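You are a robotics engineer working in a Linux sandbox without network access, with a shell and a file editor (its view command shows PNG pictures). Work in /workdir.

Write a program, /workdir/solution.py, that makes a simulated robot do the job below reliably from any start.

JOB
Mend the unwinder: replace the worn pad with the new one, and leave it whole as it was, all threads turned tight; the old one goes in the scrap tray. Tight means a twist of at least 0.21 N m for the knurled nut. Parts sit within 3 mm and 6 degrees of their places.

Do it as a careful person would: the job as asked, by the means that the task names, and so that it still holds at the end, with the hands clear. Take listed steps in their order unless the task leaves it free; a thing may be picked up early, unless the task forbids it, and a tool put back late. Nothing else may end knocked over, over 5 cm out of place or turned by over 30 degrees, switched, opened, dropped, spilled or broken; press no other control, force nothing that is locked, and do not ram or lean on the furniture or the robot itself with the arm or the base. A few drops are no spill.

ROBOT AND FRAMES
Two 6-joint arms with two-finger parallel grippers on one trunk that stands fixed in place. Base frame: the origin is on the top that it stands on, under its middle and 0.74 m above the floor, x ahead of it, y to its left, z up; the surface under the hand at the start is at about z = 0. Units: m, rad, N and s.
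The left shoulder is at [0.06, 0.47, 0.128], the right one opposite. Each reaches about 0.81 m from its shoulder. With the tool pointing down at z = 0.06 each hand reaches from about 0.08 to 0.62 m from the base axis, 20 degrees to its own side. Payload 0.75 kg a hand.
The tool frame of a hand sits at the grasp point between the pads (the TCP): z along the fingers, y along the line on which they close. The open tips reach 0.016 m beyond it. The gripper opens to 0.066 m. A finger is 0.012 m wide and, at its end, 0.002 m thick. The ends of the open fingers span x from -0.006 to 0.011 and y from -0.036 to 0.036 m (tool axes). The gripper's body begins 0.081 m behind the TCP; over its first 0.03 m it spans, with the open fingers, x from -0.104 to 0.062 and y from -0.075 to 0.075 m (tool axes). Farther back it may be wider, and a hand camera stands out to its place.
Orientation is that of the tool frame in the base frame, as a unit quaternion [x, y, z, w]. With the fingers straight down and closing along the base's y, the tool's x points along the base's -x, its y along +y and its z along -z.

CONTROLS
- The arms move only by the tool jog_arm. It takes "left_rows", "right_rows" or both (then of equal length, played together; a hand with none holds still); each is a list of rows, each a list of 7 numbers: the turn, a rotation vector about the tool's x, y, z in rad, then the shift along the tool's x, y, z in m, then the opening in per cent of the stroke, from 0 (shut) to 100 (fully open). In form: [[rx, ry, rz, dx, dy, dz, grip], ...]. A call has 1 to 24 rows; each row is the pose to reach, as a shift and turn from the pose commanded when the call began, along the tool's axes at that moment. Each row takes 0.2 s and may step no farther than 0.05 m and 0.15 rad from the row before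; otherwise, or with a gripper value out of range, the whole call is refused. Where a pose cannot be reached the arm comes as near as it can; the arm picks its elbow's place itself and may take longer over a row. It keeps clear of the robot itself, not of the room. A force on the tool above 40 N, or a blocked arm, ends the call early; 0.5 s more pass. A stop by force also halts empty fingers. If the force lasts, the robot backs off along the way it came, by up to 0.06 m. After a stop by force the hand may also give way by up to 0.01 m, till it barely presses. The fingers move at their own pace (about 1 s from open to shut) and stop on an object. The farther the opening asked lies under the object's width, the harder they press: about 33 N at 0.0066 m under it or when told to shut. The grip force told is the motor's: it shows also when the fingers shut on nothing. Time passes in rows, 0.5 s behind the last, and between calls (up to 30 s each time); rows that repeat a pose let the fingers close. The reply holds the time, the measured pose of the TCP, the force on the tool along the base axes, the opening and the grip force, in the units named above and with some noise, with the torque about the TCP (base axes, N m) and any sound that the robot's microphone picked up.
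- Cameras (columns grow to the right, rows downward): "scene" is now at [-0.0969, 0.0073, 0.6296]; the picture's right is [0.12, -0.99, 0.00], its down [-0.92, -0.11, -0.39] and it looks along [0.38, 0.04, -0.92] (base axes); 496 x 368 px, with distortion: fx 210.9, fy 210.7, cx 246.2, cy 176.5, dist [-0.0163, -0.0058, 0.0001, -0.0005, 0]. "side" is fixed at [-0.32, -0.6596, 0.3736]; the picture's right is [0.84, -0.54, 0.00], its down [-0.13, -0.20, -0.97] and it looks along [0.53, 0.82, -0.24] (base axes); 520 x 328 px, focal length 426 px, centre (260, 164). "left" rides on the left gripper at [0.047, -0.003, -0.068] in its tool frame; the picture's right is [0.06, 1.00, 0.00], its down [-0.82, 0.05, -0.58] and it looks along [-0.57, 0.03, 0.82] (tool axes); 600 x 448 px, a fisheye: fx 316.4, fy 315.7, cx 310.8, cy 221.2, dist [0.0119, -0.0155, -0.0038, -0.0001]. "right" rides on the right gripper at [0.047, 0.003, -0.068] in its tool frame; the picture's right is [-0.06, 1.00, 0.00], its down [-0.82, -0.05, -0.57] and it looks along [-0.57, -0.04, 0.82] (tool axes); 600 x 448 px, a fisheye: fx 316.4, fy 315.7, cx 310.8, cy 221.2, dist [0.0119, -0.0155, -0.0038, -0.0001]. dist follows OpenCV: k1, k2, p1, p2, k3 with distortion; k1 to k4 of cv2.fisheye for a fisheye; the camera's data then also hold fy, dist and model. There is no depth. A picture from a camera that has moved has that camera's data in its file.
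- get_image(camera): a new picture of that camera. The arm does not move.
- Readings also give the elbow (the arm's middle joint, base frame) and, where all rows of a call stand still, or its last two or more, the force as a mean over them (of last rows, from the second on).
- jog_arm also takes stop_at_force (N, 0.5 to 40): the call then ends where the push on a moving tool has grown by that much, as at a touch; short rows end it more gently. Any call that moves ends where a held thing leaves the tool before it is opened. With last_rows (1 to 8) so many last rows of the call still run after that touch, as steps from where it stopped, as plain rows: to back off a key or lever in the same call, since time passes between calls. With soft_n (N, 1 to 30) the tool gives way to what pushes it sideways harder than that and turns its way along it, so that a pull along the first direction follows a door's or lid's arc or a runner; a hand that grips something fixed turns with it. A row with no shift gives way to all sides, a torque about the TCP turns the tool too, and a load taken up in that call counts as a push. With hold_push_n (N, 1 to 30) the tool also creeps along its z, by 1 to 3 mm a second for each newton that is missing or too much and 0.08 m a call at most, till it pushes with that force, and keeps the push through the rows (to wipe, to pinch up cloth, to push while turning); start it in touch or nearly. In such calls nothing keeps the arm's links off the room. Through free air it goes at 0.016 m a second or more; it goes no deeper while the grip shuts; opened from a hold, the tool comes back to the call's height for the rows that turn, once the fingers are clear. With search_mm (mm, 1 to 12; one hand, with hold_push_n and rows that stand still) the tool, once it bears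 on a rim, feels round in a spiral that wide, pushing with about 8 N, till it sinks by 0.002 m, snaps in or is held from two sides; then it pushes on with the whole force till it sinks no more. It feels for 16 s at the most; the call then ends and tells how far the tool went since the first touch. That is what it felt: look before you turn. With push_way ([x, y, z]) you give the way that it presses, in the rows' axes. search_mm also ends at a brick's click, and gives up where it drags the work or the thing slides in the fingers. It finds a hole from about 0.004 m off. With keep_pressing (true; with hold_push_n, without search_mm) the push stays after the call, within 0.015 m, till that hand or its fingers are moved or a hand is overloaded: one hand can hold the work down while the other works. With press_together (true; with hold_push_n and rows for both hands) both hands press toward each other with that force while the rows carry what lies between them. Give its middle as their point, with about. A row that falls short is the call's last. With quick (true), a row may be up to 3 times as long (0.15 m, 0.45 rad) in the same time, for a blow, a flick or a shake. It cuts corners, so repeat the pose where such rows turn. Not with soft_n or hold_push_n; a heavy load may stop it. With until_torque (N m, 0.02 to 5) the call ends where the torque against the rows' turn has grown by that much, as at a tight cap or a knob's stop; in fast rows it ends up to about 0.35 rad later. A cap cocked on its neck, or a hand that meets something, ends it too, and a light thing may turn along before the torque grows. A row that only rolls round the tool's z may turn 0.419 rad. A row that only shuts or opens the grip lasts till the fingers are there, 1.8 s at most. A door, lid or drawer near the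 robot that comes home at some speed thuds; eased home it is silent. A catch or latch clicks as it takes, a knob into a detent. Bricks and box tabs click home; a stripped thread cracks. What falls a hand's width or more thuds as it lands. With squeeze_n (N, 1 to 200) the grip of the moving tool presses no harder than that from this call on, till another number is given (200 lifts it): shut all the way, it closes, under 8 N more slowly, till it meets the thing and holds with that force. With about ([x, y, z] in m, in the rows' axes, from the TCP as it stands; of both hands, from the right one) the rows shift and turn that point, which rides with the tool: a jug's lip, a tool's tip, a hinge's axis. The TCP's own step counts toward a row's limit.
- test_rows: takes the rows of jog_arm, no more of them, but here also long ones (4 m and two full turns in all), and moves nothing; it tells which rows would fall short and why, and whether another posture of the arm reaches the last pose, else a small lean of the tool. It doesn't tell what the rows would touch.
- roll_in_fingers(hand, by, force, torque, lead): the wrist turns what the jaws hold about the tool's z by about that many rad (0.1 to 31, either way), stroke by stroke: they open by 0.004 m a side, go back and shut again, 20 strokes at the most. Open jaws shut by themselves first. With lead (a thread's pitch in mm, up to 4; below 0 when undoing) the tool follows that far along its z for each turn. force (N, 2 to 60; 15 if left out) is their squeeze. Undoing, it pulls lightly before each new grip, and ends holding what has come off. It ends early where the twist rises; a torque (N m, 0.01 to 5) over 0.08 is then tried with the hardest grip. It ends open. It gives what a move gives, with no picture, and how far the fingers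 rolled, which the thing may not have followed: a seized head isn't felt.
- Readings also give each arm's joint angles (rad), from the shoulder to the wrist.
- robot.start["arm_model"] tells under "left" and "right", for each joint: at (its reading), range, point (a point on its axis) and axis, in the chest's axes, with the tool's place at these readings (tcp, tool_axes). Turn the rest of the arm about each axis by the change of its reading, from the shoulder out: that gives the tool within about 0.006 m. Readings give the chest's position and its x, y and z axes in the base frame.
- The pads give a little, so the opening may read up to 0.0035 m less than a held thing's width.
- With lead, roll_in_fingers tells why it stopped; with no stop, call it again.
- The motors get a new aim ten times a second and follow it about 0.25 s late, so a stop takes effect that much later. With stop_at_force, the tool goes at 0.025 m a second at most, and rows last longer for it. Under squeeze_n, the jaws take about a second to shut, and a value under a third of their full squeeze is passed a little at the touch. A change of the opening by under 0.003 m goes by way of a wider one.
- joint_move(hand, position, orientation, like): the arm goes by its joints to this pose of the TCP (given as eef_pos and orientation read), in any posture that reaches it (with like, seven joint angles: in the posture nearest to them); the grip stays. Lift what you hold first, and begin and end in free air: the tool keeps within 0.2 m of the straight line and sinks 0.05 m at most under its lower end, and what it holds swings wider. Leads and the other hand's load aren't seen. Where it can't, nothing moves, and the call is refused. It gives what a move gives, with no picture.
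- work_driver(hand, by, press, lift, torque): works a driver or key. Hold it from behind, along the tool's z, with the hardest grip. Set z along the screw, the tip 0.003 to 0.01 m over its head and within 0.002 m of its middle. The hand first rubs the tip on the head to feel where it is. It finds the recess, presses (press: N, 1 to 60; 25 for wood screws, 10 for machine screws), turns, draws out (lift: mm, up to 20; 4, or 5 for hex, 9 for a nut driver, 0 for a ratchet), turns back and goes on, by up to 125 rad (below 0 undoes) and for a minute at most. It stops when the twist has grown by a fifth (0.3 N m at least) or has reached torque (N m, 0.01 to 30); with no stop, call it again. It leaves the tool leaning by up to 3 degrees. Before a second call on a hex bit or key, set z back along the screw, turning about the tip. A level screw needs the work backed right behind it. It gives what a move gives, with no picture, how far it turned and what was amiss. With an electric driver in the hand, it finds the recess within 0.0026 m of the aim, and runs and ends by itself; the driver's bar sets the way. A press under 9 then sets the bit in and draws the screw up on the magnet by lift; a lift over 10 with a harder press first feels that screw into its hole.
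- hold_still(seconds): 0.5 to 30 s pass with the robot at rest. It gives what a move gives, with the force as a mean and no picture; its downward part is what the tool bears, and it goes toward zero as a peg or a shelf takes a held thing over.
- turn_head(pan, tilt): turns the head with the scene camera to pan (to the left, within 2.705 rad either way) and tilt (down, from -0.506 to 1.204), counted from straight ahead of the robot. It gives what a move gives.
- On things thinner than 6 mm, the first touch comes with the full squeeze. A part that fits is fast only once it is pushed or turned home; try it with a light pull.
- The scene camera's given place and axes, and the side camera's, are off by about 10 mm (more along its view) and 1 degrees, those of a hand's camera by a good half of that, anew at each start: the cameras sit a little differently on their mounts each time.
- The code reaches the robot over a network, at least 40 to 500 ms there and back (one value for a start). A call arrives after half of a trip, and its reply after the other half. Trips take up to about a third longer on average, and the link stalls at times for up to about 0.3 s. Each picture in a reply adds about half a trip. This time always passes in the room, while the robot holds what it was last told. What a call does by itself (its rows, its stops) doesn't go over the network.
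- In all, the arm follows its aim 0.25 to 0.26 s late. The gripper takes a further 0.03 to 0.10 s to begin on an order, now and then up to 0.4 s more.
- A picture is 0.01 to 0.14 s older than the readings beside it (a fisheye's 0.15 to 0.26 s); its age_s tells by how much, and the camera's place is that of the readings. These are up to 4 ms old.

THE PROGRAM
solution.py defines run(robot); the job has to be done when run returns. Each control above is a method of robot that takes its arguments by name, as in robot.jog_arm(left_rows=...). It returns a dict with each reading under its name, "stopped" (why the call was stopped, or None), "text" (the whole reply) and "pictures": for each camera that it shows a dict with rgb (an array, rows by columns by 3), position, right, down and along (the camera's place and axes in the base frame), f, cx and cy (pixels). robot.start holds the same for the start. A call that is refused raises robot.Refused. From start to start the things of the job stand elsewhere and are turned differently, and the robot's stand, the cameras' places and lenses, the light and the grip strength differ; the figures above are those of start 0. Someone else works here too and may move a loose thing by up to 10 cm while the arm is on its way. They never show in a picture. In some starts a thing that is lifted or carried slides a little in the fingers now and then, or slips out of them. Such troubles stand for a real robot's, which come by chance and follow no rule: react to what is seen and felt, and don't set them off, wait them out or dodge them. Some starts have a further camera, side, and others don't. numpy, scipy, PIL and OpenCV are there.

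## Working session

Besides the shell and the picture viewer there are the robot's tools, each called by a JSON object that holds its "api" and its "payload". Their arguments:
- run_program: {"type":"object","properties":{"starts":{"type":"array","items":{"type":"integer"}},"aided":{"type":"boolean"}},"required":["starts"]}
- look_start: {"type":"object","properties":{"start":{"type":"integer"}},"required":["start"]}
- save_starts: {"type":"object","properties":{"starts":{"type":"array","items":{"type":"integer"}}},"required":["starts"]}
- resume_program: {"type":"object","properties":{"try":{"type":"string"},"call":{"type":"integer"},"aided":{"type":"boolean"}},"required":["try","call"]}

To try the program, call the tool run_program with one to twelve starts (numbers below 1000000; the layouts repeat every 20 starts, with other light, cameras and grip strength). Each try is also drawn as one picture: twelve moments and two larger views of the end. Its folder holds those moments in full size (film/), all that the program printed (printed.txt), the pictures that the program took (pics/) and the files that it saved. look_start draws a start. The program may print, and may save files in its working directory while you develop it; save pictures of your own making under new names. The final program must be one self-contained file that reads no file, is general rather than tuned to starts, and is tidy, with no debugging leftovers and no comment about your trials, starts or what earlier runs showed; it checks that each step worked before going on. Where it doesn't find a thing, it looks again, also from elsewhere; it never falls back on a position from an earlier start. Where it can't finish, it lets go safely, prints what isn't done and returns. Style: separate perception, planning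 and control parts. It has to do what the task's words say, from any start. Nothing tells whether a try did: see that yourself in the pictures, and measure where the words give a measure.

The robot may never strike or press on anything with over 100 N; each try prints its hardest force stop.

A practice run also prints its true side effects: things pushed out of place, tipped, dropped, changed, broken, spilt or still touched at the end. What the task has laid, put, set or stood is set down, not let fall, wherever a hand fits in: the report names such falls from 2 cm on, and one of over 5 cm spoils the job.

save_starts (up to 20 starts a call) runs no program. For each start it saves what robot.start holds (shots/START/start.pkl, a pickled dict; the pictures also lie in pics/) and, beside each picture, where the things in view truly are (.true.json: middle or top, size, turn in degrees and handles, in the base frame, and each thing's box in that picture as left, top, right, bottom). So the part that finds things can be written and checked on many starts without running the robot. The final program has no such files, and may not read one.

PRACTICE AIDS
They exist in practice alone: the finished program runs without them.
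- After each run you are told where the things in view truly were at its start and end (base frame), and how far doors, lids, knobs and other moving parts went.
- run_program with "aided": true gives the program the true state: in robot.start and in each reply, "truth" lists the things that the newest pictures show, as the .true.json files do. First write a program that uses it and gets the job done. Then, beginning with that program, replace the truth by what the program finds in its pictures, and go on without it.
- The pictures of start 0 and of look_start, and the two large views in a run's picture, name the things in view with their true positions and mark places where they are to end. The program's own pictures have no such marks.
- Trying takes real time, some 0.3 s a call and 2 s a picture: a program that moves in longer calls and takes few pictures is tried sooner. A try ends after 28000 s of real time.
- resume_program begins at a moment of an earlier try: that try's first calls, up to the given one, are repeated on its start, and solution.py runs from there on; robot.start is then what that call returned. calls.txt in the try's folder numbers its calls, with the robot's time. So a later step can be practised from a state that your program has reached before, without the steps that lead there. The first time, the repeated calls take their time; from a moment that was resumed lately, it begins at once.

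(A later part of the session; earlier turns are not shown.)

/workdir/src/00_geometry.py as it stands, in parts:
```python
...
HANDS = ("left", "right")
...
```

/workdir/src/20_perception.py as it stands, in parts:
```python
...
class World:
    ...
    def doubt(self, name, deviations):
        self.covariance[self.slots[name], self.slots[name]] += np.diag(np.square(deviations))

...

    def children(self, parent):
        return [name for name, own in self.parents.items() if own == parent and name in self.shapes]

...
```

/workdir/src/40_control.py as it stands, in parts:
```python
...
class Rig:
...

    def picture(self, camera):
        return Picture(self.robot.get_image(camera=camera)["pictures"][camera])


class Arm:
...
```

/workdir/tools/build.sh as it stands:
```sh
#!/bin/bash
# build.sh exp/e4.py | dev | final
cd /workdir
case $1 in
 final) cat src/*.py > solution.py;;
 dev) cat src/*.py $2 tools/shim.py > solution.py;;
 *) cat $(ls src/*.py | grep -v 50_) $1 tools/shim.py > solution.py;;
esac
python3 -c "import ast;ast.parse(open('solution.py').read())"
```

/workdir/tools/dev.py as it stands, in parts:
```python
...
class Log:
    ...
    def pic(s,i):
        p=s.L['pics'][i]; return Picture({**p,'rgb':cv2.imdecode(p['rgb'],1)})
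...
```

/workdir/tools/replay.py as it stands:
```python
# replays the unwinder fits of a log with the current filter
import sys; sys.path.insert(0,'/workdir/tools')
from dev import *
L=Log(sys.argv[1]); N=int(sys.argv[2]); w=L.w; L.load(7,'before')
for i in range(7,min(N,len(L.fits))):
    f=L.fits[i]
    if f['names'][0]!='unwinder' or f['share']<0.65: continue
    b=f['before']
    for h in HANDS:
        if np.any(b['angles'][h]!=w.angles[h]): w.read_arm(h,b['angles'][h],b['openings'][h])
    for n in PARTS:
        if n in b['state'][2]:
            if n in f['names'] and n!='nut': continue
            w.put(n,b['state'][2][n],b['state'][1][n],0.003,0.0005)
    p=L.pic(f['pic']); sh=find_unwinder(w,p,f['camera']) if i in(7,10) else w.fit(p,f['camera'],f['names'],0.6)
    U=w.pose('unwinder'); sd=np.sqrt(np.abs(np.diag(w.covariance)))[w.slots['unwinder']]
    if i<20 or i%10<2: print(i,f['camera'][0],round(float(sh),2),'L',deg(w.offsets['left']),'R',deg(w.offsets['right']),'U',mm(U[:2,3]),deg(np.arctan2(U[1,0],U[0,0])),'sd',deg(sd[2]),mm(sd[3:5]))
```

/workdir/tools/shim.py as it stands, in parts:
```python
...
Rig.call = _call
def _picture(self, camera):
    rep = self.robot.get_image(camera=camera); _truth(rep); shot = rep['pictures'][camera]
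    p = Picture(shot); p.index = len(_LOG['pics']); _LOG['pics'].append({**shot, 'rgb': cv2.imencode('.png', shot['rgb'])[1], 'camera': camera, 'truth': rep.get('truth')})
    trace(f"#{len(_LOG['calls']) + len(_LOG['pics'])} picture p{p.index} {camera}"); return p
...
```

```bash
cd /workdir && python3 - <<'E'
p='src/20_perception.py'; s=open(p).read()
s=s.replace('''    def children(self, parent):''','''    def new_picture(self, hand):
        """No two pictures agree fully with the models, however still the hand has stood."""
        self.doubt(hand, np.full(6, 0.002))

    def children(self, parent):''')
open(p,'w').write(s)
p='src/40_control.py'; s=open(p).read()
s=s.replace('''    def picture(self, camera):
''','''    def picture(self, camera):
        if camera in HANDS:
            self.world.new_picture(camera)
''')
open(p,'w').write(s)
p='tools/shim.py'; s=open(p).read()
s=s.replace("def _picture(self, camera):\n","def _picture(self, camera):\n    if camera in HANDS: self.world.new_picture(camera)\n")
open(p,'w').write(s)
p='tools/replay.py'; s=open(p).read()
s=s.replace("    p=L.pic(","    w.new_picture(f['camera']); p=L.pic(").replace("if i<20 or i%10<2","if i in(13,16) or i%30<2")
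open(p,'w').write(s)
E
python3 tools/replay.py 011_start3 110;  python3 tools/replay.py 011_start2 280
```

```text
13 r 0.88 L [-0.8, -0.6, -0.1, 4.3, -3.5, 0.2] R [-1.4, 0.4, -0.3, -1.7, 1.8, 1.6] U [148.9, -52.7] -1.0 sd 0.3 [2.0, 2.0]
16 l 0.86 L [-0.7, -0.8, -0.1, 4.4, -3.4, 0.1] R [-1.3, 0.4, -0.4, -1.7, 1.8, 1.5] U [148.6, -52.6] -1.0 sd 0.3 [2.0, 1.9]
30 r 0.8 L [-0.8, -0.8, 0.0, 4.5, -3.4, 0.1] R [-1.2, 0.4, -0.4, -1.6, 1.7, 1.3] U [148.0, -52.6] -0.9 sd 0.3 [1.8, 1.9]
13 l 0.9 L [0.2, -0.1, -0.4, 1.5, -2.6, -0.6] R [-1.2, -0.3, -0.2, 1.7, 0.6, 0.9] U [246.2, 47.2] -0.4 sd 0.3 [2.0, 2.1]
31 r 0.88 L [0.2, -0.0, -0.3, 1.7, -2.6, -0.7] R [-1.1, -0.5, -0.1, 1.7, 0.5, 1.0] U [245.5, 47.1] -0.6 sd 0.3 [1.8, 2.0]
90 l 0.93 L [0.3, -0.3, -0.2, 1.7, -2.5, -0.6] R [-1.2, -0.2, 0.0, 1.6, 0.4, 1.1] U [244.9, 47.3] -0.5 sd 0.2 [1.2, 1.6]
181 r 0.39 L [0.2, 0.6, 0.1, 1.7, -3.2, -0.7] R [-1.0, -0.4, -0.0, 1.6, 0.4, 1.1] U [244.7, 47.2] -0.6 sd 0.1 [1.1, 1.5]
241 l 0.07 L [1.0, 1.5, -1.1, 1.6, -3.3, -0.7] R [-1.0, -0.3, -0.1, 1.6, 0.5, 1.2] U [244.7, 47.3] -0.6 sd 0.1 [1.1, 1.5]
271 r 0.26 L [1.0, 1.5, -1.1, 1.6, -3.3, -0.7] R [-1.0, -0.3, -0.1, 1.6, 0.5, 1.2] U [244.7, 47.3] -0.6 sd 0.1 [1.1, 1.5]
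```

```bash
cd /workdir && tools/build.sh dev && python3 -m pyflakes solution.py 2>&1 | head
```

```text
python3.13: No module named pyflakes
```

{"api": "run_program", "payload": {"starts": [3,4,14,18,21,26], "aided": true}}

```text
start 3: the program ran to its end; ended at 376 s after 222 calls; force stops 0; side effects: none; picture: runs/012_start3/film.png
truly, at the start (base frame, m): new pad middle [0.069, 0.153, 0.005], turned -99.0 degrees; spool platter middle [0.14, -0.05, 0.055], turned -90.0 degrees; sticker roll middle [0.14, -0.05, 0.06], turned -90.0 degrees; top flange middle [0.14, -0.05, 0.089], turned -90.0 degrees; spacer sleeve middle [0.14, -0.05, 0.108], turned -90.0 degrees; knurled nut middle [0.14, -0.05, 0.125], turned -90.0 degrees; pad tray top [0.19, -0.32, 0.004], turned -90.0 degrees; scrap tray middle [0.19, -0.32, 0.013], turned -90.0 degrees
truly, at the end (base frame, m): new pad middle [0.069, 0.153, 0.005], turned -99.0 degrees; spool platter middle [-0.003, -0.174, 0.019], turned -67.0 degrees; sticker roll middle [0.312, -0.251, 0.02], turned -126.0 degrees; top flange middle [0.315, -0.44, 0.01], turned -163.0 degrees; spacer sleeve middle [0.224, -0.204, 0.009], turned -111.0 degrees; knurled nut middle [0.096, -0.22, 0.009], turned 65.0 degrees; worn pad middle [0.191, -0.329, 0.009], turned -165.0 degrees; pad tray top [0.19, -0.32, 0.004], turned -90.0 degrees; scrap tray middle [0.19, -0.32, 0.013], turned -90.0 degrees
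Trying again: the right hand was stopped (stopped in row 1 (right hand): the arm was blocked (hand on the robot's body); the commanded pose is now the measured one).
Stopped: the worn pad was not found. Not done: put the worn pad in the scrap tray; put on the new pad; put on the platter; put on the roll; put on the flange; put on the sleeve; put on the nut.

start 4: the program ran to its end; ended at 860 s after 551 calls; force stops 0; side effects: none; picture: runs/012_start4/film.png
truly, at the start (base frame, m): new pad middle [0.464, 0.012, 0.005], turned -64.0 degrees; spool platter middle [0.34, 0.05, 0.055], turned -90.0 degrees; sticker roll middle [0.34, 0.05, 0.06], turned -90.0 degrees; top flange middle [0.34, 0.05, 0.089], turned -90.0 degrees; spacer sleeve middle [0.34, 0.05, 0.108], turned -90.0 degrees; knurled nut middle [0.34, 0.05, 0.125], turned -90.0 degrees; pad tray top [0.39, -0.22, 0.004], turned -90.0 degrees; scrap tray middle [0.39, -0.22, 0.013], turned -90.0 degrees; unwinder leaflet middle [0.636, 0.125, 0.133], turned -94.0 degrees
truly, at the end (base frame, m): new pad middle [0.34, 0.05, 0.031], turned -54.0 degrees; spool platter middle [0.34, 0.049, 0.055], turned -92.0 degrees; sticker roll middle [0.341, 0.049, 0.06], turned -93.0 degrees; top flange middle [0.34, 0.05, 0.089], turned -93.0 degrees; spacer sleeve middle [0.341, 0.05, 0.108], turned -93.0 degrees; knurled nut middle [0.34, 0.05, 0.125], turned 90.0 degrees; worn pad middle [0.395, -0.217, 0.009], turned -151.0 degrees; pad tray top [0.391, -0.218, 0.004], turned -90.0 degrees; scrap tray middle [0.391, -0.218, 0.013], turned -90.0 degrees
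Trying again: the left hand was stopped (stopped in row 14 (left hand): the held thing left the tool; the commanded pose is now the measured one).
The nut is tight, at about 0.35 N m.
The unwinder is mended, and the worn pad is in the scrap tray.

start 14: the program ran to its end; ended at 896 s after 525 calls; force stops 1, the hardest at 40 N; side effects: none; picture: runs/012_start14/film.png
truly, at the start (base frame, m): new pad middle [0.104, 0.179, 0.005], turned -51.0 degrees; spool platter middle [0.14, 0.05, 0.055], turned -90.0 degrees; sticker roll middle [0.14, 0.05, 0.06], turned -90.0 degrees; top flange middle [0.14, 0.05, 0.089], turned -90.0 degrees; spacer sleeve middle [0.14, 0.05, 0.108], turned -90.0 degrees; knurled nut middle [0.14, 0.05, 0.125], turned -90.0 degrees; pad tray top [0.19, -0.22, 0.004], turned -90.0 degrees; unwinder leaflet middle [0.355, 0.21, 0.133], turned -94.0 degrees; scrap tray middle [0.19, -0.22, 0.013], turned -90.0 degrees
truly, at the end (base frame, m): new pad middle [0.14, 0.05, 0.031], turned -37.0 degrees; spool platter middle [0.14, 0.049, 0.055], turned -88.0 degrees; sticker roll middle [0.141, 0.049, 0.06], turned -94.0 degrees; top flange middle [0.14, 0.049, 0.089], turned -88.0 degrees; spacer sleeve middle [0.14, 0.05, 0.108], turned -88.0 degrees; knurled nut middle [0.14, 0.05, 0.125], turned 23.0 degrees; worn pad middle [0.192, -0.218, 0.009], turned -169.0 degrees; pad tray top [0.191, -0.22, 0.004], turned -90.0 degrees; unwinder leaflet middle [0.355, 0.21, 0.133], turned -94.0 degrees; scrap tray middle [0.191, -0.22, 0.013], turned -90.0 degrees
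Trying again: the left hand was stopped (stopped in row 5 (left hand): the force on the tool passed its limit at 40 N (the readings are from after the stop); the commanded pose is now the measured one).
The nut is tight, at about 0.39 N m.
The unwinder is mended, and the worn pad is in the scrap tray.

start 18: the program ran to its end; ended at 910 s after 522 calls; force stops 0; side effects: none; picture: runs/012_start18/film.png
truly, at the start (base frame, m): new pad middle [0.149, 0.061, 0.005], turned -139.0 degrees; spool platter middle [0.24, 0.05, 0.055], turned -90.0 degrees; sticker roll middle [0.24, 0.05, 0.06], turned -90.0 degrees; top flange middle [0.24, 0.05, 0.089], turned -90.0 degrees; spacer sleeve middle [0.24, 0.05, 0.108], turned -90.0 degrees; knurled nut middle [0.24, 0.05, 0.125], turned -90.0 degrees; pad tray top [0.29, -0.22, 0.004], turned -90.0 degrees; unwinder leaflet middle [0.489, 0.046, 0.133], turned -80.0 degrees; scrap tray middle [0.29, -0.22, 0.013], turned -90.0 degrees
truly, at the end (base frame, m): new pad middle [0.24, 0.05, 0.031], turned -163.0 degrees; spool platter middle [0.24, 0.05, 0.055], turned -91.0 degrees; sticker roll middle [0.24, 0.051, 0.06], turned -90.0 degrees; top flange middle [0.24, 0.05, 0.089], turned -92.0 degrees; spacer sleeve middle [0.24, 0.05, 0.108], turned -92.0 degrees; knurled nut middle [0.24, 0.05, 0.125], turned 31.0 degrees; worn pad middle [0.291, -0.219, 0.009], turned -161.0 degrees; pad tray top [0.29, -0.22, 0.004], turned -90.0 degrees; scrap tray middle [0.29, -0.22, 0.013], turned -90.0 degrees
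The nut is tight, at about 0.39 N m.
The unwinder is mended, and the worn pad is in the scrap tray.

start 21: the program ran to its end; ended at 1011 s after 507 calls; force stops 0; side effects: none; picture: runs/012_start21/film.png
truly, at the start (base frame, m): new pad middle [0.131, 0.257, 0.005], turned 63.0 degrees; spool platter middle [0.14, 0.05, 0.055], turned -90.0 degrees; sticker roll middle [0.14, 0.05, 0.06], turned -90.0 degrees; top flange middle [0.14, 0.05, 0.089], turned -90.0 degrees; spacer sleeve middle [0.14, 0.05, 0.108], turned -90.0 degrees; knurled nut middle [0.14, 0.05, 0.125], turned -90.0 degrees; pad tray top [0.19, -0.22, 0.004], turned -90.0 degrees; unwinder leaflet middle [0.396, 0.11, 0.133], turned -101.0 degrees; scrap tray middle [0.19, -0.22, 0.013], turned -90.0 degrees
truly, at the end (base frame, m): new pad middle [0.14, 0.049, 0.031], turned 100.0 degrees; spool platter middle [0.14, 0.049, 0.055], turned -81.0 degrees; sticker roll middle [0.14, 0.049, 0.06], turned -94.0 degrees; top flange middle [0.14, 0.05, 0.089], turned -90.0 degrees; spacer sleeve middle [0.14, 0.05, 0.108], turned -90.0 degrees; knurled nut middle [0.14, 0.05, 0.125], turned 22.0 degrees; worn pad middle [0.193, -0.218, 0.009], turned -165.0 degrees; pad tray top [0.191, -0.219, 0.004], turned -90.0 degrees; scrap tray middle [0.191, -0.219, 0.013], turned -90.0 degrees
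The nut is tight, at about 0.36 N m.
The unwinder is mended, and the worn pad is in the scrap tray.

start 26: the program ran to its end; ended at 787 s after 503 calls; force stops 0; side effects: none; picture: runs/012_start26/film.png
truly, at the start (base frame, m): new pad middle [0.142, 0.178, 0.005], turned -79.0 degrees; spool platter middle [0.34, 0.05, 0.055], turned -90.0 degrees; sticker roll middle [0.34, 0.05, 0.06], turned -90.0 degrees; top flange middle [0.34, 0.05, 0.089], turned -90.0 degrees; spacer sleeve middle [0.34, 0.05, 0.108], turned -90.0 degrees; knurled nut middle [0.34, 0.05, 0.125], turned -90.0 degrees; pad tray top [0.39, -0.22, 0.004], turned -90.0 degrees; scrap tray middle [0.39, -0.22, 0.013], turned -90.0 degrees; unwinder leaflet middle [0.619, 0.112, 0.133], turned -94.0 degrees
truly, at the end (base frame, m): new pad middle [0.34, 0.049, 0.031], turned -47.0 degrees; spool platter middle [0.341, 0.05, 0.055], turned -92.0 degrees; sticker roll middle [0.341, 0.048, 0.06], turned -90.0 degrees; top flange middle [0.34, 0.05, 0.09], turned -91.0 degrees; spacer sleeve middle [0.34, 0.05, 0.108], turned -91.0 degrees; knurled nut middle [0.207, 0.11, 0.009], turned 47.0 degrees; worn pad middle [0.39, -0.218, 0.009], turned -152.0 degrees; pad tray top [0.391, -0.22, 0.004], turned -90.0 degrees; scrap tray middle [0.391, -0.22, 0.013], turned -90.0 degrees
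Trying again: the platter sticks on the spindle.
Stopped: the robot refused jog_arm: the rows must be a list of 1 to 24 entries. Not done: put on the nut.
```

```bash
cd /workdir && wc -l src/*.py && cat src/00_geometry.py src/10_models.py
```

```text
  159 src/00_geometry.py
  196 src/10_models.py
  261 src/20_perception.py
  187 src/25_finding.py
  166 src/30_planning.py
  173 src/40_control.py
  523 src/50_job.py
 1665 total
"""Replace the brake pad of the sticker unwinder.

The nut, sleeve, flange, roll and platter come off the spindle and are set down
on the table, the worn pad goes into the scrap tray, and the stack is rebuilt on
the new pad.  The arms' readings are some degrees off, so every pose is taken
from pictures: models of the things are fitted to the edges seen, and one filter
keeps the poses of the things, the cameras and the arms consistent.

Parts of this file: geometry, models, perception, planning, control, the job.
Units are m, rad, N and s; poses are 4 x 4 matrices in the base frame.
"""
from contextlib import suppress
from dataclasses import dataclass
from functools import partial

import cv2
import numpy as np
from scipy import ndimage
from scipy.spatial import ConvexHull, cKDTree

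HANDS = ("left", "right")
UP = np.array([0.0, 0.0, 1.0])
FULL_OPENING = 0.066


def other(hand):
    return HANDS[1 - HANDS.index(hand)]


class Failure(Exception):
    """A step of the job could not be done."""


class Mishap(Failure):
    """A step went wrong in a way that another try may put right."""


# ============================================================== geometry

def turn(vector):
    return cv2.Rodrigues(np.asarray(vector, float))[0]


def turn_vector(axes):
    spin = 0.5 * np.array([axes[2, 1] - axes[1, 2], axes[0, 2] - axes[2, 0], axes[1, 0] - axes[0, 1]])
    sine = np.linalg.norm(spin)
    angle = np.arctan2(sine, 0.5 * (np.trace(axes) - 1))
    if angle > 3.0:
        return cv2.Rodrigues(np.ascontiguousarray(axes))[0].ravel()
    return spin * angle / max(sine, 1e-12)


def make_pose(position=(0, 0, 0), axes=np.eye(3)):
    left, _, right = np.linalg.svd(axes)
    pose = np.eye(4)
    pose[:3, :3], pose[:3, 3] = left @ right, position
    return pose


def inverse(pose):
    return make_pose(-pose[:3, 3] @ pose[:3, :3], pose[:3, :3].T)


def transform(pose, points):
    return np.asarray(points) @ pose[:3, :3].T + pose[:3, 3]


def shifted(pose, shift):
    return make_pose(pose[:3, 3] + shift, pose[:3, :3])


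def raised(pose, height):
    return shifted(pose, height * UP)


def between(start, end, share):
    spin = turn_vector(end[:3, :3] @ start[:3, :3].T)
    return make_pose(start[:3, 3] + share * (end[:3, 3] - start[:3, 3]), turn(share * spin) @ start[:3, :3])


def gap(start, end):
    """Distance and angle between two poses."""
    return (np.linalg.norm(end[:3, 3] - start[:3, 3]),
            np.linalg.norm(turn_vector(end[:3, :3] @ start[:3, :3].T)))


def adjoint(pose):
    """Maps a twist (turn, shift) in the pose's own axes to one about the base origin."""
    axes = pose[:3, :3]
    return np.block([[axes, np.zeros((3, 3))], [np.cross(pose[:3, 3], axes.T).T, axes]])


def wrapped(angle):
    return (angle + np.pi) % (2 * np.pi) - np.pi


def heading(yaw):
    return np.array([np.cos(yaw), np.sin(yaw), 0.0])


def bearing(start, end):
    return np.arctan2(end[1] - start[1], end[0] - start[0])


def tool_axes(yaw, pitch=0.0):
    """Fingers down, camera behind them as seen along yaw; pitch leans the fingers forward."""
    return turn(yaw * UP) @ turn([0, np.pi - pitch, 0])


def tool_yaw(pose):
    return np.arctan2(-pose[0, 1], pose[1, 1])


def lean(pose):
    """Angle between a pose's z axis and the vertical."""
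    return np.arccos(np.clip(pose[2, 2], -1, 1))


class Kinematics:
    """The six turning joints of one arm."""

    def __init__(self, model, chest):
        self.joints = [j for j, (low, high) in enumerate(model["range"]) if high > low]
        axes = np.array(model["axis"])[self.joints] @ chest[:3, :3].T
        self.axes = axes / np.linalg.norm(axes, axis=1, keepdims=True)
        self.points = transform(chest, np.array(model["point"])[self.joints])
        self.zero = np.array(model["at"])[self.joints]
        self.limits = np.array(model["range"])[self.joints]
        self.home = chest @ make_pose(model["tcp"], np.array(model["tool_axes"]).T)
        self.shoulder = self.points[1]
        self.senses = np.sign([self.axes[0] @ UP, -self.axes[5] @ self.home[:3, 2]])  # of waist and roll, seen from above

    def forward(self, angles):
        """The tool's pose, and each joint's twist about the base origin as columns."""
        moved, axes, points = np.eye(4), [], []
        for axis, point, angle in zip(self.axes, self.points, angles - self.zero):
            axes.append(moved[:3, :3] @ axis)
            points.append(transform(moved, point))
            step = np.eye(4)
            step[:3, :3] = turn(axis * angle)
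            step[:3, 3] = point - step[:3, :3] @ point
            moved = moved @ step
        return moved @ self.home, np.vstack([np.transpose(axes), np.cross(points, axes).T])

    def solve(self, pose, seed=None):
        """Joint angles near the seed (or with the elbow up) that give the pose, or None."""
        swing = bearing(self.shoulder, pose[:3, 3])
        waist, roll = self.senses * [swing, wrapped(tool_yaw(pose) - swing)]
        angles = np.array([waist, 0.2, 1.5, 0.0, 1.2, roll] if seed is None else seed)
        for _ in range(40):
            now, twists = self.forward(angles)
            error = np.r_[0.2 * turn_vector(pose[:3, :3] @ now[:3, :3].T), pose[:3, 3] - now[:3, 3]]
            if np.abs(error).max() < 2e-5:
                inside = (angles > self.limits[:, 0] + 0.03) & (angles < self.limits[:, 1] - 0.03)
                return angles if inside.all() else None
            slope = np.vstack([0.2 * twists[:3], twists[3:] + np.cross(twists[:3].T, now[:3, 3]).T])
            step = np.linalg.solve(slope.T @ slope + 1e-5 * np.eye(6), slope.T @ error)
            angles += step / max(1.0, np.abs(step).max() / 0.3)
        return None


# ================================================================ models

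def ring_samples(centre, radius, height, count):
    angles = np.arange(count) * 2 * np.pi / count
    outward = np.c_[np.cos(angles), np.sin(angles), np.zeros(count)]
    return np.r_[centre, height] + radius * outward, np.cross(UP, outward), outward


def line_samples(start, end, count):
    start, end = np.asarray(start, float), np.asarray(end, float)
    shares = (np.arange(count)[:, None] + 0.5) / count
    return start + shares * (end - start), np.tile((end - start) / np.linalg.norm(end - start), (count, 1))


def joined(pieces):
    """Stacks pieces of (points, tangents, weight) into three arrays."""
    return (np.vstack([piece[0] for piece in pieces]), np.vstack([piece[1] for piece in pieces]),
            np.concatenate([np.broadcast_to(piece[2], len(piece[0])) for piece in pieces]))


@dataclass(frozen=True)
class Solid:
    """Upright cylinders (radius, bottom, top[, x, y]), a bore, and a slab with rounded edges."""
    cylinders: tuple = ()
    bore: float = 0.0
    slab: tuple = ()  # x from, x to, y from, y to, height, rounding
    rounding: float = 0.0008

    @property
    def height(self):
        return max(cylinder[2] for cylinder in self.cylinders)

    @property
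    def radius(self):
        return max(cylinder[0] for cylinder in self.cylinders)

    def edges(self, eye, pixel):
        """Points, tangents and weights of the edges facing the eye; pixel is a pixel's size there."""
        pieces = self._slab_edges(eye, pixel) if self.slab else []
        for radius, bottom, top, *centre in self.cylinders:
            pieces += self._cylinder_edges(np.array(centre or [0, 0]), radius, bottom, top, eye, pixel)
        if self.bore and eye[2] > self.height:
            count = int(np.clip(2 * self.bore / pixel, 8, 60))
            pieces.append((*ring_samples([0, 0], self.bore, self.height, count)[:2], 0.7))
        return joined(pieces)

    def _cylinder_edges(self, centre, radius, bottom, top, eye, pixel):
        pieces = []
        for height, face in ((top, UP), (bottom, -UP)):
            points, tangents, outward = ring_samples(centre, radius, height, int(np.clip(1.6 * radius / pixel, 8, 120)))
            sight = (eye - points) / np.linalg.norm(eye - points, axis=1, keepdims=True)
            wall_slant, face_slant = np.sum(sight * outward, axis=1), sight @ face
            outline = (wall_slant > 0) != (face_slant > 0)
            crease = (face_slant > 0) & (wall_slant * (top - bottom) > 5 * pixel)
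            grazing = np.arctan2(np.abs(wall_slant), np.abs(face_slant))[:, None]
            points = points + self.rounding * ((np.cos(grazing) - 1) * outward + (np.sin(grazing) - 1) * face)
            pieces.append((points[outline], tangents[outline], 1.0))
            pieces.append((points[crease], tangents[crease], 0.3))
        away = np.linalg.norm(eye[:2] - centre)
        if away > radius:
            count = int((top - bottom) * away / np.linalg.norm(eye - np.r_[centre, top]) / (3 * pixel))
            for side in (-1, 1) if count else ():
                foot = np.r_[centre, 0] + radius * heading(bearing(centre, eye) + side * np.arccos(radius / away))
                pieces.append((*line_samples(foot + bottom * UP, foot + top * UP, count), 1.0))
        return pieces

    def _slab_edges(self, eye, pixel):
        x0, x1, y0, y1, height, rounding = self.slab
        corners = np.array([[x0, y0, 0], [x1, y0, 0], [x1, y1, 0], [x0, y1, 0]])
        pieces = []
        for start, end in zip(corners, np.roll(corners, -1, axis=0)):
            length = np.linalg.norm(end - start)
            along = (end - start) / length
            outward = np.cross(along, UP)
            beyond = (eye - start) @ outward
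            level = rounding if beyond > 0 else height - rounding
            grazing = (eye[2] - level) * outward - (beyond + rounding) * UP
            offset = level * UP + rounding * (grazing / np.linalg.norm(grazing) - outward)
            count = int(np.clip(length / (6 * pixel), 6, 50))
            pieces.append((*line_samples(start + offset + 0.008 * along, end + offset - 0.008 * along, count), 1.0))
        return pieces

    def hides(self, points, eye):
        """Which points lie behind a cylinder as seen from the eye."""
        hidden = np.zeros(len(points), bool)
        sight = eye - points
        rise = np.where(np.abs(sight[:, 2]) < 1e-9, 1e-9, sight[:, 2])
        run = np.sum(sight[:, :2] ** 2, axis=1) + 1e-15
        for radius, bottom, top, *centre in self.cylinders:
            offset = points[:, :2] - (centre or [0, 0])
            middle = -np.sum(offset * sight[:, :2], axis=1) / run
            spread = middle ** 2 - (np.sum(offset ** 2, axis=1) - (radius - 3e-4) ** 2) / run
            half = np.sqrt(np.maximum(spread, 0))
            ends = (np.array([[bottom + 3e-4], [top - 3e-4]]) - points[:, 2]) / rise
            enter = np.maximum(np.maximum(middle - half, ends.min(axis=0)), 0)
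            leave = np.minimum(np.minimum(middle + half, ends.max(axis=0)), 1)
            hidden |= leave > enter
        return hidden

    def distance(self, points):
        """How far outside the solid each point lies."""
        beyond = [np.c_[np.linalg.norm(points[:, :2] - (centre or [0, 0]), axis=1) - radius, bottom - points[:, 2],
                        points[:, 2] - top] for radius, bottom, top, *centre in self.cylinders]
        if self.slab:
            x0, x1, y0, y1, height, _ = self.slab
            beyond.append(np.maximum([x0, y0, 0] - points, points - [x1, y1, height]))
        return np.linalg.norm(np.maximum(beyond, 0), axis=2).min(axis=0)


@dataclass(frozen=True)
class Fingers:
    """Both fingers at one opening, in the tool frame."""
    opening: float

    REACH = 0.016
    OUTLINE = (  # of the finger on +y as the hand's camera sees it: from, to, samples
        ((-0.0001, 0.0, 0.016), (0.0084, 0.0, 0.016), 8),
        ((-0.0213, 0.0057, -0.040), (-0.0008, 0.0, 0.016), 28),
        ((0.0091, 0.0016, 0.016), (0.0161, 0.0177, -0.020), 22))
    HULL = ConvexHull([(x, y, z) for xs, ys, z in (((-0.0018, 0.0101), (-0.0008, 0.0026), 0.017),
                                                   ((-0.0150, 0.0171), (0.0027, 0.0187), -0.020),
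                                                   ((-0.0320, 0.0320), (0.0070, 0.0380), -0.065))
                       for x in xs for y in ys])
    BODY = np.array([(x, y, z) for x in np.linspace(-0.104, 0.062, 10) for y in np.linspace(-0.075, 0.075, 9)
                     for z in (-0.081, -0.11, -0.15) if x > -0.05 or abs(y) < 0.04])

    def _placed(self, points, side):
        return (np.asarray(points) + [0, self.opening / 2, 0]) * [1, side, 1]

    def balls(self):
        """Middles and radii of balls that cover the fingers and the gripper's body with a margin."""
        tip, waist, root = self.HULL.points.reshape(3, 4, 3)
        finger = np.vstack([*np.linspace(tip, waist, 6), *np.linspace(waist, root, 4)[1:]])
        points = np.vstack([self._placed(finger, -1), self._placed(finger, 1), self.BODY])
        return points, np.interp(points[:, 2], [-0.081, self.REACH], [0.013, 0.003])

    def edges(self, eye, pixel):
        return joined([(*line_samples(self._placed(start, side), self._placed(end, side), count), 1.0)
                       for side in (-1, 1) for start, end, count in self.OUTLINE])

    def hides(self, points, eye):
        hidden = np.zeros(len(points), bool)
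        normals, offsets = self.HULL.equations[:, :3], self.HULL.equations[:, 3]
        for side in (-1, 1):
            outside = (points * [1, side, 1] - [0, self.opening / 2, 0]) @ normals.T + offsets
            rate = ((eye - points) * [1, side, 1]) @ normals.T + 1e-12
            crossing = -outside / rate
            hidden |= np.where(rate < 0, crossing, 0).max(axis=1) < np.where(rate > 0, crossing, 1).min(axis=1)
        return hidden


SPINDLE_TOP = 0.129


@dataclass(frozen=True)
class Part:
    """A part of the stack, with its origin in the middle of its underside."""
    name: str
    solid: Solid       # its last cylinder is the one gripped
    seat: float        # height of its underside in the assembled unwinder
    hold: float        # height of the fingertips over its underside
    pitch: float = 0.0  # of the tool, so that the gripper's body passes beside the spindle
    entry: float = SPINDLE_TOP  # height at which its bore meets what it goes over
    fingertip: tuple = (0.004, 0.0, Fingers.REACH)  # the point of the tool that lies on its axis

    @property
    def width(self):
        return 2 * self.solid.cylinders[-1][0]


UNWINDER = Solid(cylinders=((0.004, 0.026, SPINDLE_TOP), (0.019, 0.008, 0.026), (0.0055, 0.008, 0.049, 0.028, -0.0985)),
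                 slab=(-0.0602, 0.0602, -0.1154, 0.0754, 0.0077, 0.003))
TRAY = Solid(slab=(-0.05, 0.05, -0.065, 0.065, 0.025, 0.001))
TRAY_FLOOR = 0.004
MAST = Solid(((0.05, 0.0, 0.065), (0.036, 0.065, 0.115),
              *((0.03, z, z + 0.04, 0.04 - 0.45 * z, 0.0) for z in np.arange(0.11, 0.5, 0.04))))
PAD = Solid(((0.027, 0.0, 0.010),), bore=0.0053)

NUT = Part("nut", Solid(((0.0075, 0.0, 0.0055), (0.0158, 0.0055, 0.017)), bore=0.0044), 0.117, 0.003,
           fingertip=(0.0005, 0.0, Fingers.REACH))
SLEEVE = Part("sleeve", Solid(((0.0106, 0.0, 0.018),), bore=0.0047), 0.099, 0.008)
FLANGE = Part("flange", Solid(((0.05, 0.0, 0.0044), (0.0145, 0.0044, 0.019)), bore=0.0046), 0.080, 0.010)
ROLL = Part("roll", Solid(((0.029, 0.0, 0.040),), bore=0.0148), 0.040, 0.028, entry=0.074)
PLATTER = Part("platter", Solid(((0.05, 0.0, 0.0044), (0.012, 0.0044, 0.038)), bore=0.0046), 0.036, 0.024)
WORN_PAD = Part("worn pad", PAD, 0.026, 0.0045, pitch=0.55)
NEW_PAD = Part("new pad", PAD, 0.026, 0.0045, pitch=0.55)
STACK = (PLATTER, ROLL, FLANGE, SLEEVE, NUT)
PARTS = {part.name: part for part in (WORN_PAD, NEW_PAD) + STACK}

TONES = {  # log brightness, log red over green and log green over blue, less those of the table
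    "table": (0.0, 0.0, 0.0), "unwinder": (-0.45, -0.23, -0.28),
    "nut": (-0.3, 0.82, -0.18), "sleeve": (0.45, -0.2, -0.22), "flange": (-0.15, -0.7, -0.74),
    "roll": (0.48, -0.18, -0.16), "platter": (0.4, -0.2, -0.25), "worn pad": (-0.5, -0.15, -0.2),
    "new pad": (0.5, -0.18, -0.14)}
```

```bash
cd /workdir && cat src/20_perception.py
```

```text
# ============================================================ perception

class Picture:
    """One picture with its lens."""

    def __init__(self, shot):
        self.rgb = np.ascontiguousarray(shot["rgb"])
        self.lab = cv2.GaussianBlur(cv2.cvtColor(self.rgb.astype(np.float32) / 255, cv2.COLOR_RGB2Lab), (0, 0), 0.6)
        self.tones = np.log(self.rgb.astype(np.float32) + 6) @ np.float32([[1 / 3, 1, 0], [1 / 3, -1, 1], [1 / 3, 0, -1]])
        self.focal = np.array([shot["f"], shot.get("fy", shot["f"])])
        self.centre = np.array([shot["cx"], shot["cy"]])
        self.size = np.array(self.rgb.shape[1::-1])
        self.fisheye = shot.get("model") == "fisheye"
        self.dist = np.array(shot.get("dist", np.zeros(5)), float)
        self.told_pose = make_pose(shot["position"], np.transpose([shot["right"], shot["down"], shot["along"]]))

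    def project(self, points):
        """Pixels of points given in the camera's axes."""
        flat, depth = points[..., :2], points[..., 2:]
        if self.fisheye:
            away = np.linalg.norm(flat, axis=-1, keepdims=True) + 1e-12
            angle = np.minimum(np.arctan2(away, depth), 1.3)
            return self.centre + self.focal * flat / away * angle * np.polyval([*self.dist[::-1], 1], angle ** 2)
        k1, k2, p1, p2, k3 = self.dist
        flat = flat / np.maximum(depth, 1e-3)
        square = np.minimum(np.sum(flat ** 2, axis=-1, keepdims=True), 3.0)
        bent = flat * (np.polyval([k3, k2, k1, 1], square) + 2 * (flat @ [[p2], [p1]])) + square * [p2, p1]
        return self.centre + self.focal * bent

    def shows(self, pixels):
        inside = np.all((pixels > 4) & (pixels < self.size - 5), axis=-1)
        if self.fisheye:
            inside &= np.linalg.norm(pixels - self.centre, axis=-1) < 0.98 * self.focal[0]
        return inside

    def sample(self, image, pixels):
        return cv2.remap(image, pixels.astype(np.float32), None, cv2.INTER_LINEAR, borderMode=cv2.BORDER_REPLICATE)

    def nearest_edges(self, pixels, normals, spread):
        """Offset along each normal of the likeliest edge, and that edge's contrast."""
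        steps = np.arange(-2 * int(2.5 * spread + 2), 2 * int(2.5 * spread + 2) + 1) / 2
        lines = pixels[:, None] + steps[:, None] * normals[:, None]
        along = (normals[:, ::-1] * [-1, 1])[:, None]
        colours = sum(self.sample(self.lab, lines + side * along) for side in (-1.2, 0, 1.2)) / 3
        contrast = np.linalg.norm(colours[:, 2:] - colours[:, :-2], axis=2)
        before, here, after, steps = contrast[:, :-2], contrast[:, 1:-1], contrast[:, 2:], steps[2:-2]
        merit = ((here >= before) & (here > after)) * np.minimum(here, 25) * np.exp(-0.5 * (steps / spread) ** 2)
        best = np.arange(len(pixels)), merit.argmax(axis=1)
        bend = np.minimum(before[best] - 2 * here[best] + after[best], -1e-6)
        finer = np.clip(0.25 * (before[best] - after[best]) / bend, -0.25, 0.25)
        return steps[best[1]] + finer, here[best] * (merit[best] > 0)

    def edge_support(self, pixels, normals):
        """Mean contrast across each row of trial edge pixels."""
        smooth = cv2.GaussianBlur(self.lab, (0, 0), 1.3)
        across = sum(self.sample(cv2.Sobel(smooth, -1, *order, ksize=1), pixels) * normals[:, axis, None]
                     for axis, order in enumerate(((1, 0), (0, 1))))
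        return np.mean(np.minimum(np.linalg.norm(across, axis=2), 10) * self.shows(pixels), axis=1)


@dataclass
class Edges:
    """Model edges as one camera should see them."""
    points: np.ndarray   # in the camera's axes
    pixels: np.ndarray
    normals: np.ndarray  # in the picture
    weights: np.ndarray
    slopes: np.ndarray   # pixels along the normal for each entry of the state
    sway: np.ndarray     # shift of their middle, in the camera's axes, for each entry of the state


class World:
    """Where everything is believed to be, with one covariance over all of it.

    A hand's state is the offsets of its joints from their readings; any other
    frame's state is a small twist of its pose relative to its parent.
    """

    CAMERAS = {"left": "left camera", "right": "right camera", "scene": "scene camera"}
    EDGE_NOISE = 1.5  # pixels; neighbouring samples share their errors

    def __init__(self, kinematics, angles):
        self.kinematics = kinematics
        self.angles = dict(angles)
        self.offsets = {hand: np.zeros(6) for hand in HANDS}
        self.shapes = {"unwinder": UNWINDER, "tray": TRAY, **{name: part.solid for name, part in PARTS.items()}}
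        self.parents, self.locals = {}, {}
        names = [*HANDS, *self.CAMERAS.values(), *self.shapes]
        self.slots = {name: slice(6 * index, 6 * index + 6) for index, name in enumerate(names)}
        self.covariance = np.zeros((6 * len(names),) * 2)
        for hand in HANDS:
            tool, twists = kinematics[hand].forward(self.angles[hand])
            at_tcp = np.linalg.solve(adjoint(tool), twists)[3:]
            self.covariance[self.slots[hand], self.slots[hand]] = np.linalg.inv(
                np.eye(6) / 0.05 ** 2 + at_tcp.T @ at_tcp / 0.007 ** 2)

    def put(self, name, parent, local, turn_doubt, shift_doubt):
        """Sets a frame's pose anew, with standard deviations along its own axes."""
        self.parents[name], self.locals[name] = parent, local
        self.covariance[self.slots[name]] = self.covariance[:, self.slots[name]] = 0
        self.doubt(name, np.r_[np.broadcast_to(turn_doubt, 3), np.broadcast_to(shift_doubt, 3)])

    def forget(self, name):
        self.parents.pop(name, None)
        self.locals.pop(name, None)

    def doubt(self, name, deviations):
        self.covariance[self.slots[name], self.slots[name]] += np.diag(np.square(deviations))

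    def read_arm(self, hand, angles, opening):
        """Takes new readings; a joint that has moved may have crossed its play or bent otherwise."""
        travel = np.abs(angles - self.angles[hand])
        self.doubt(hand, 0.0002 + np.minimum(travel, 0.0025) + 0.008 * np.sqrt(travel))
        self.angles[hand], self.shapes[hand] = angles, Fingers(opening)

    def new_picture(self, hand):
        """No two pictures agree fully with the models, however still the hand has stood."""
        self.doubt(hand, np.full(6, 0.002))

    def children(self, parent):
        return [name for name, own in self.parents.items() if own == parent and name in self.shapes]

    def frame(self, name):
        """A frame's pose, and its twist about the base origin for each entry of the state."""
        twists = np.zeros((6, len(self.covariance)))
        if name is None:
            return np.eye(4), twists
        if name in HANDS:
            pose, twists[:, self.slots[name]] = self.kinematics[name].forward(self.angles[name] + self.offsets[name])
            return pose, twists
        parent, twists = self.frame(self.parents[name])
        pose = parent @ self.locals[name]
        twists[:, self.slots[name]] = adjoint(pose)
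        return pose, twists

    def pose(self, name):
        return self.frame(name)[0]

    def position(self, name):
        return self.pose(name)[:3, 3]

    def state(self):
        return dict(self.offsets), dict(self.locals), dict(self.parents), self.covariance.copy()

    def restore(self, state):
        self.offsets, self.locals, self.parents = (dict(entry) for entry in state[:3])
        self.covariance = state[3].copy()

    def _shift_state(self, step):
        for hand in HANDS:
            self.offsets[hand] = self.offsets[hand] + step[self.slots[hand]]
        for name, local in self.locals.items():
            twist = step[self.slots[name]]
            self.locals[name] = local @ make_pose(twist[3:], turn(twist[:3]))

    def sight(self, camera, name, local, seen):
        """Takes in that a point of a thing shows where the camera would now see the point seen."""
        (eye, eye_twists), (pose, twists) = self.frame(self.CAMERAS[camera]), self.frame(name)
        point, twists = transform(pose, local), twists - eye_twists
        across = np.linalg.svd([seen - eye[:3, 3]])[2][1:]
        slopes = across @ (twists[3:] + np.cross(twists[:3].T, point).T)
        gain = self.covariance @ slopes.T @ np.linalg.inv(slopes @ self.covariance @ slopes.T + 0.004 ** 2 * np.eye(2))
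        self._shift_state(gain @ across @ (seen - point))
        self.covariance = self.covariance - gain @ slopes @ self.covariance

    def hidden(self, points, eye, but=()):
        """Which points (base frame) are covered by a known thing or by fingers."""
        hidden = np.zeros(len(points), bool)
        for name, shape in self.shapes.items():
            if name not in but and (name in HANDS or name in self.locals):
                back = inverse(self.pose(name))
                hidden |= shape.hides(transform(back, points), transform(back, eye))
        return hidden

    def edges(self, picture, camera, names):
        """The visible edges of the named things, or None where there are too few."""
        eye_pose, eye_twists = self.frame(self.CAMERAS[camera])
        eye, to_camera = eye_pose[:3, 3], inverse(eye_pose)
        pieces, twists = [], []
        for name in names:
            pose, own_twists = self.frame(name)
            pixel = np.linalg.norm(pose[:3, 3] - eye) / picture.focal[0]
            points, tangents, weights = self.shapes[name].edges(transform(inverse(pose), eye), pixel)
            pieces.append((transform(pose, points), tangents @ pose[:3, :3].T, weights))
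            twists.append(own_twists - eye_twists)
        owners = np.repeat(np.arange(len(names)), [len(piece[0]) for piece in pieces])
        points, tangents, weights = joined(pieces)
        seen = picture.shows(picture.project(transform(to_camera, points)))
        seen &= ~self.hidden(points, eye, but=set(names) & set(HANDS))
        if seen.sum() < 12:
            return None
        points, tangents, weights, twists = points[seen], tangents[seen], weights[seen], np.array(twists)[owners[seen]]
        local = transform(to_camera, points)
        pixels = picture.project(local)
        lens = np.stack([picture.project(local + 1e-5 * axis) - pixels for axis in eye_pose[:3, :3]], axis=2) / 1e-5
        normals = np.einsum("nij,nj->ni", lens, tangents)[:, ::-1] * [1, -1]
        normals /= np.linalg.norm(normals, axis=1, keepdims=True) + 1e-12
        pull = np.einsum("ni,nij->nj", normals, lens)
        slopes = np.einsum("ni,nij->nj", np.c_[np.cross(points, pull), pull], twists)
        twist = twists.mean(axis=0)
        sway = to_camera[:3, :3] @ (twist[3:] + np.cross(twist[:3].T, points.mean(axis=0)).T)
        return Edges(local, pixels, normals, weights, slopes, sway)

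    def _search(self, picture, edges):
        """Slides the edges over their likely range; gives the best offset of each along its normal."""
        variances, axes = np.linalg.eigh(edges.sway @ self.covariance @ edges.sway.T)
        deviations = np.sqrt(np.maximum(variances, 1e-12))
        every = max(1, len(edges.points) // 100)
        points, normals = edges.points[::every], edges.normals[::every]
        ranges = []
        for deviation, axis in zip(deviations, axes.T):
            moved = picture.project(points + deviation * axis) - edges.pixels[::every]
            count = int(min(3.2 * np.sqrt(np.mean(np.sum(moved * normals, axis=1) ** 2)) / 1.5, 14))
            ranges.append(np.linspace(-3.2, 3.2, 2 * count + 1) if count else np.zeros(1))
        grid = np.stack(np.meshgrid(*ranges), axis=-1).reshape(-1, 3)
        grid = grid[np.linalg.norm(grid, axis=1) < 3.9]
        shifts = (grid * deviations) @ axes.T
        support = picture.edge_support(picture.project(points + shifts[:, None]), normals)
        best = shifts[np.argmax(support * (1 - 0.012 * np.sum(grid ** 2, axis=1)))]
        return np.sum((picture.project(edges.points + best) - edges.pixels) * edges.normals, axis=1)

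    def _solve(self, edges, offsets, weights, spread, so_far):
        """One robust filter step; gives the change of the state and the new covariance."""
        slopes, step = edges.slopes, np.zeros(len(so_far))
        left = np.zeros(len(offsets)) if spread > 3 else offsets
        for _ in range(4):
            trust = weights / (1 + (2 * left / spread) ** 2) / max(self.EDGE_NOISE, 0.7 * spread) ** 2
            posterior = np.linalg.solve(np.eye(len(step)) + self.covariance @ (slopes.T * trust) @ slopes, self.covariance)
            step = posterior @ (slopes.T @ (trust * (offsets + slopes @ so_far))) - so_far
            left = offsets - slopes @ step
        return step, (posterior + posterior.T) / 2

    def fit(self, picture, camera, names, least=0.5):
        """Fits the named things to a picture.

        Gives the share of their edges that was found; under least, nothing is changed.
        """
        before, so_far, share = self.state(), np.zeros(len(self.covariance)), 0.0
        for spread in (None, 3.5, 2.5, 1.8, 1.3, 1.0, 1.0):
            edges = self.edges(picture, camera, names)
            if edges is None:
                share = 0.0
                break
            if spread is None:
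                step, posterior = self._solve(edges, self._search(picture, edges), edges.weights, 4.0, so_far)
            else:
                offsets, contrast = picture.nearest_edges(edges.pixels, edges.normals, spread)
                weights = edges.weights * np.clip((contrast - 1.5) / 8, 0, 1)
                step, posterior = self._solve(edges, offsets, weights, spread, so_far)
                share = np.average((np.abs(offsets) < 1.0) & (contrast > 3), weights=edges.weights)
            self._shift_state(step)
            so_far += step
        if share < least or share == 0:
            self.restore(before)
        else:
            self.covariance = posterior
            for name in {*HANDS, "scene camera"} - {camera, self.CAMERAS[camera]}:  # these followed to first order only
                self.doubt(name, np.full(6, 0.1 * np.linalg.norm(so_far[self.slots[name]])))
        return share
```

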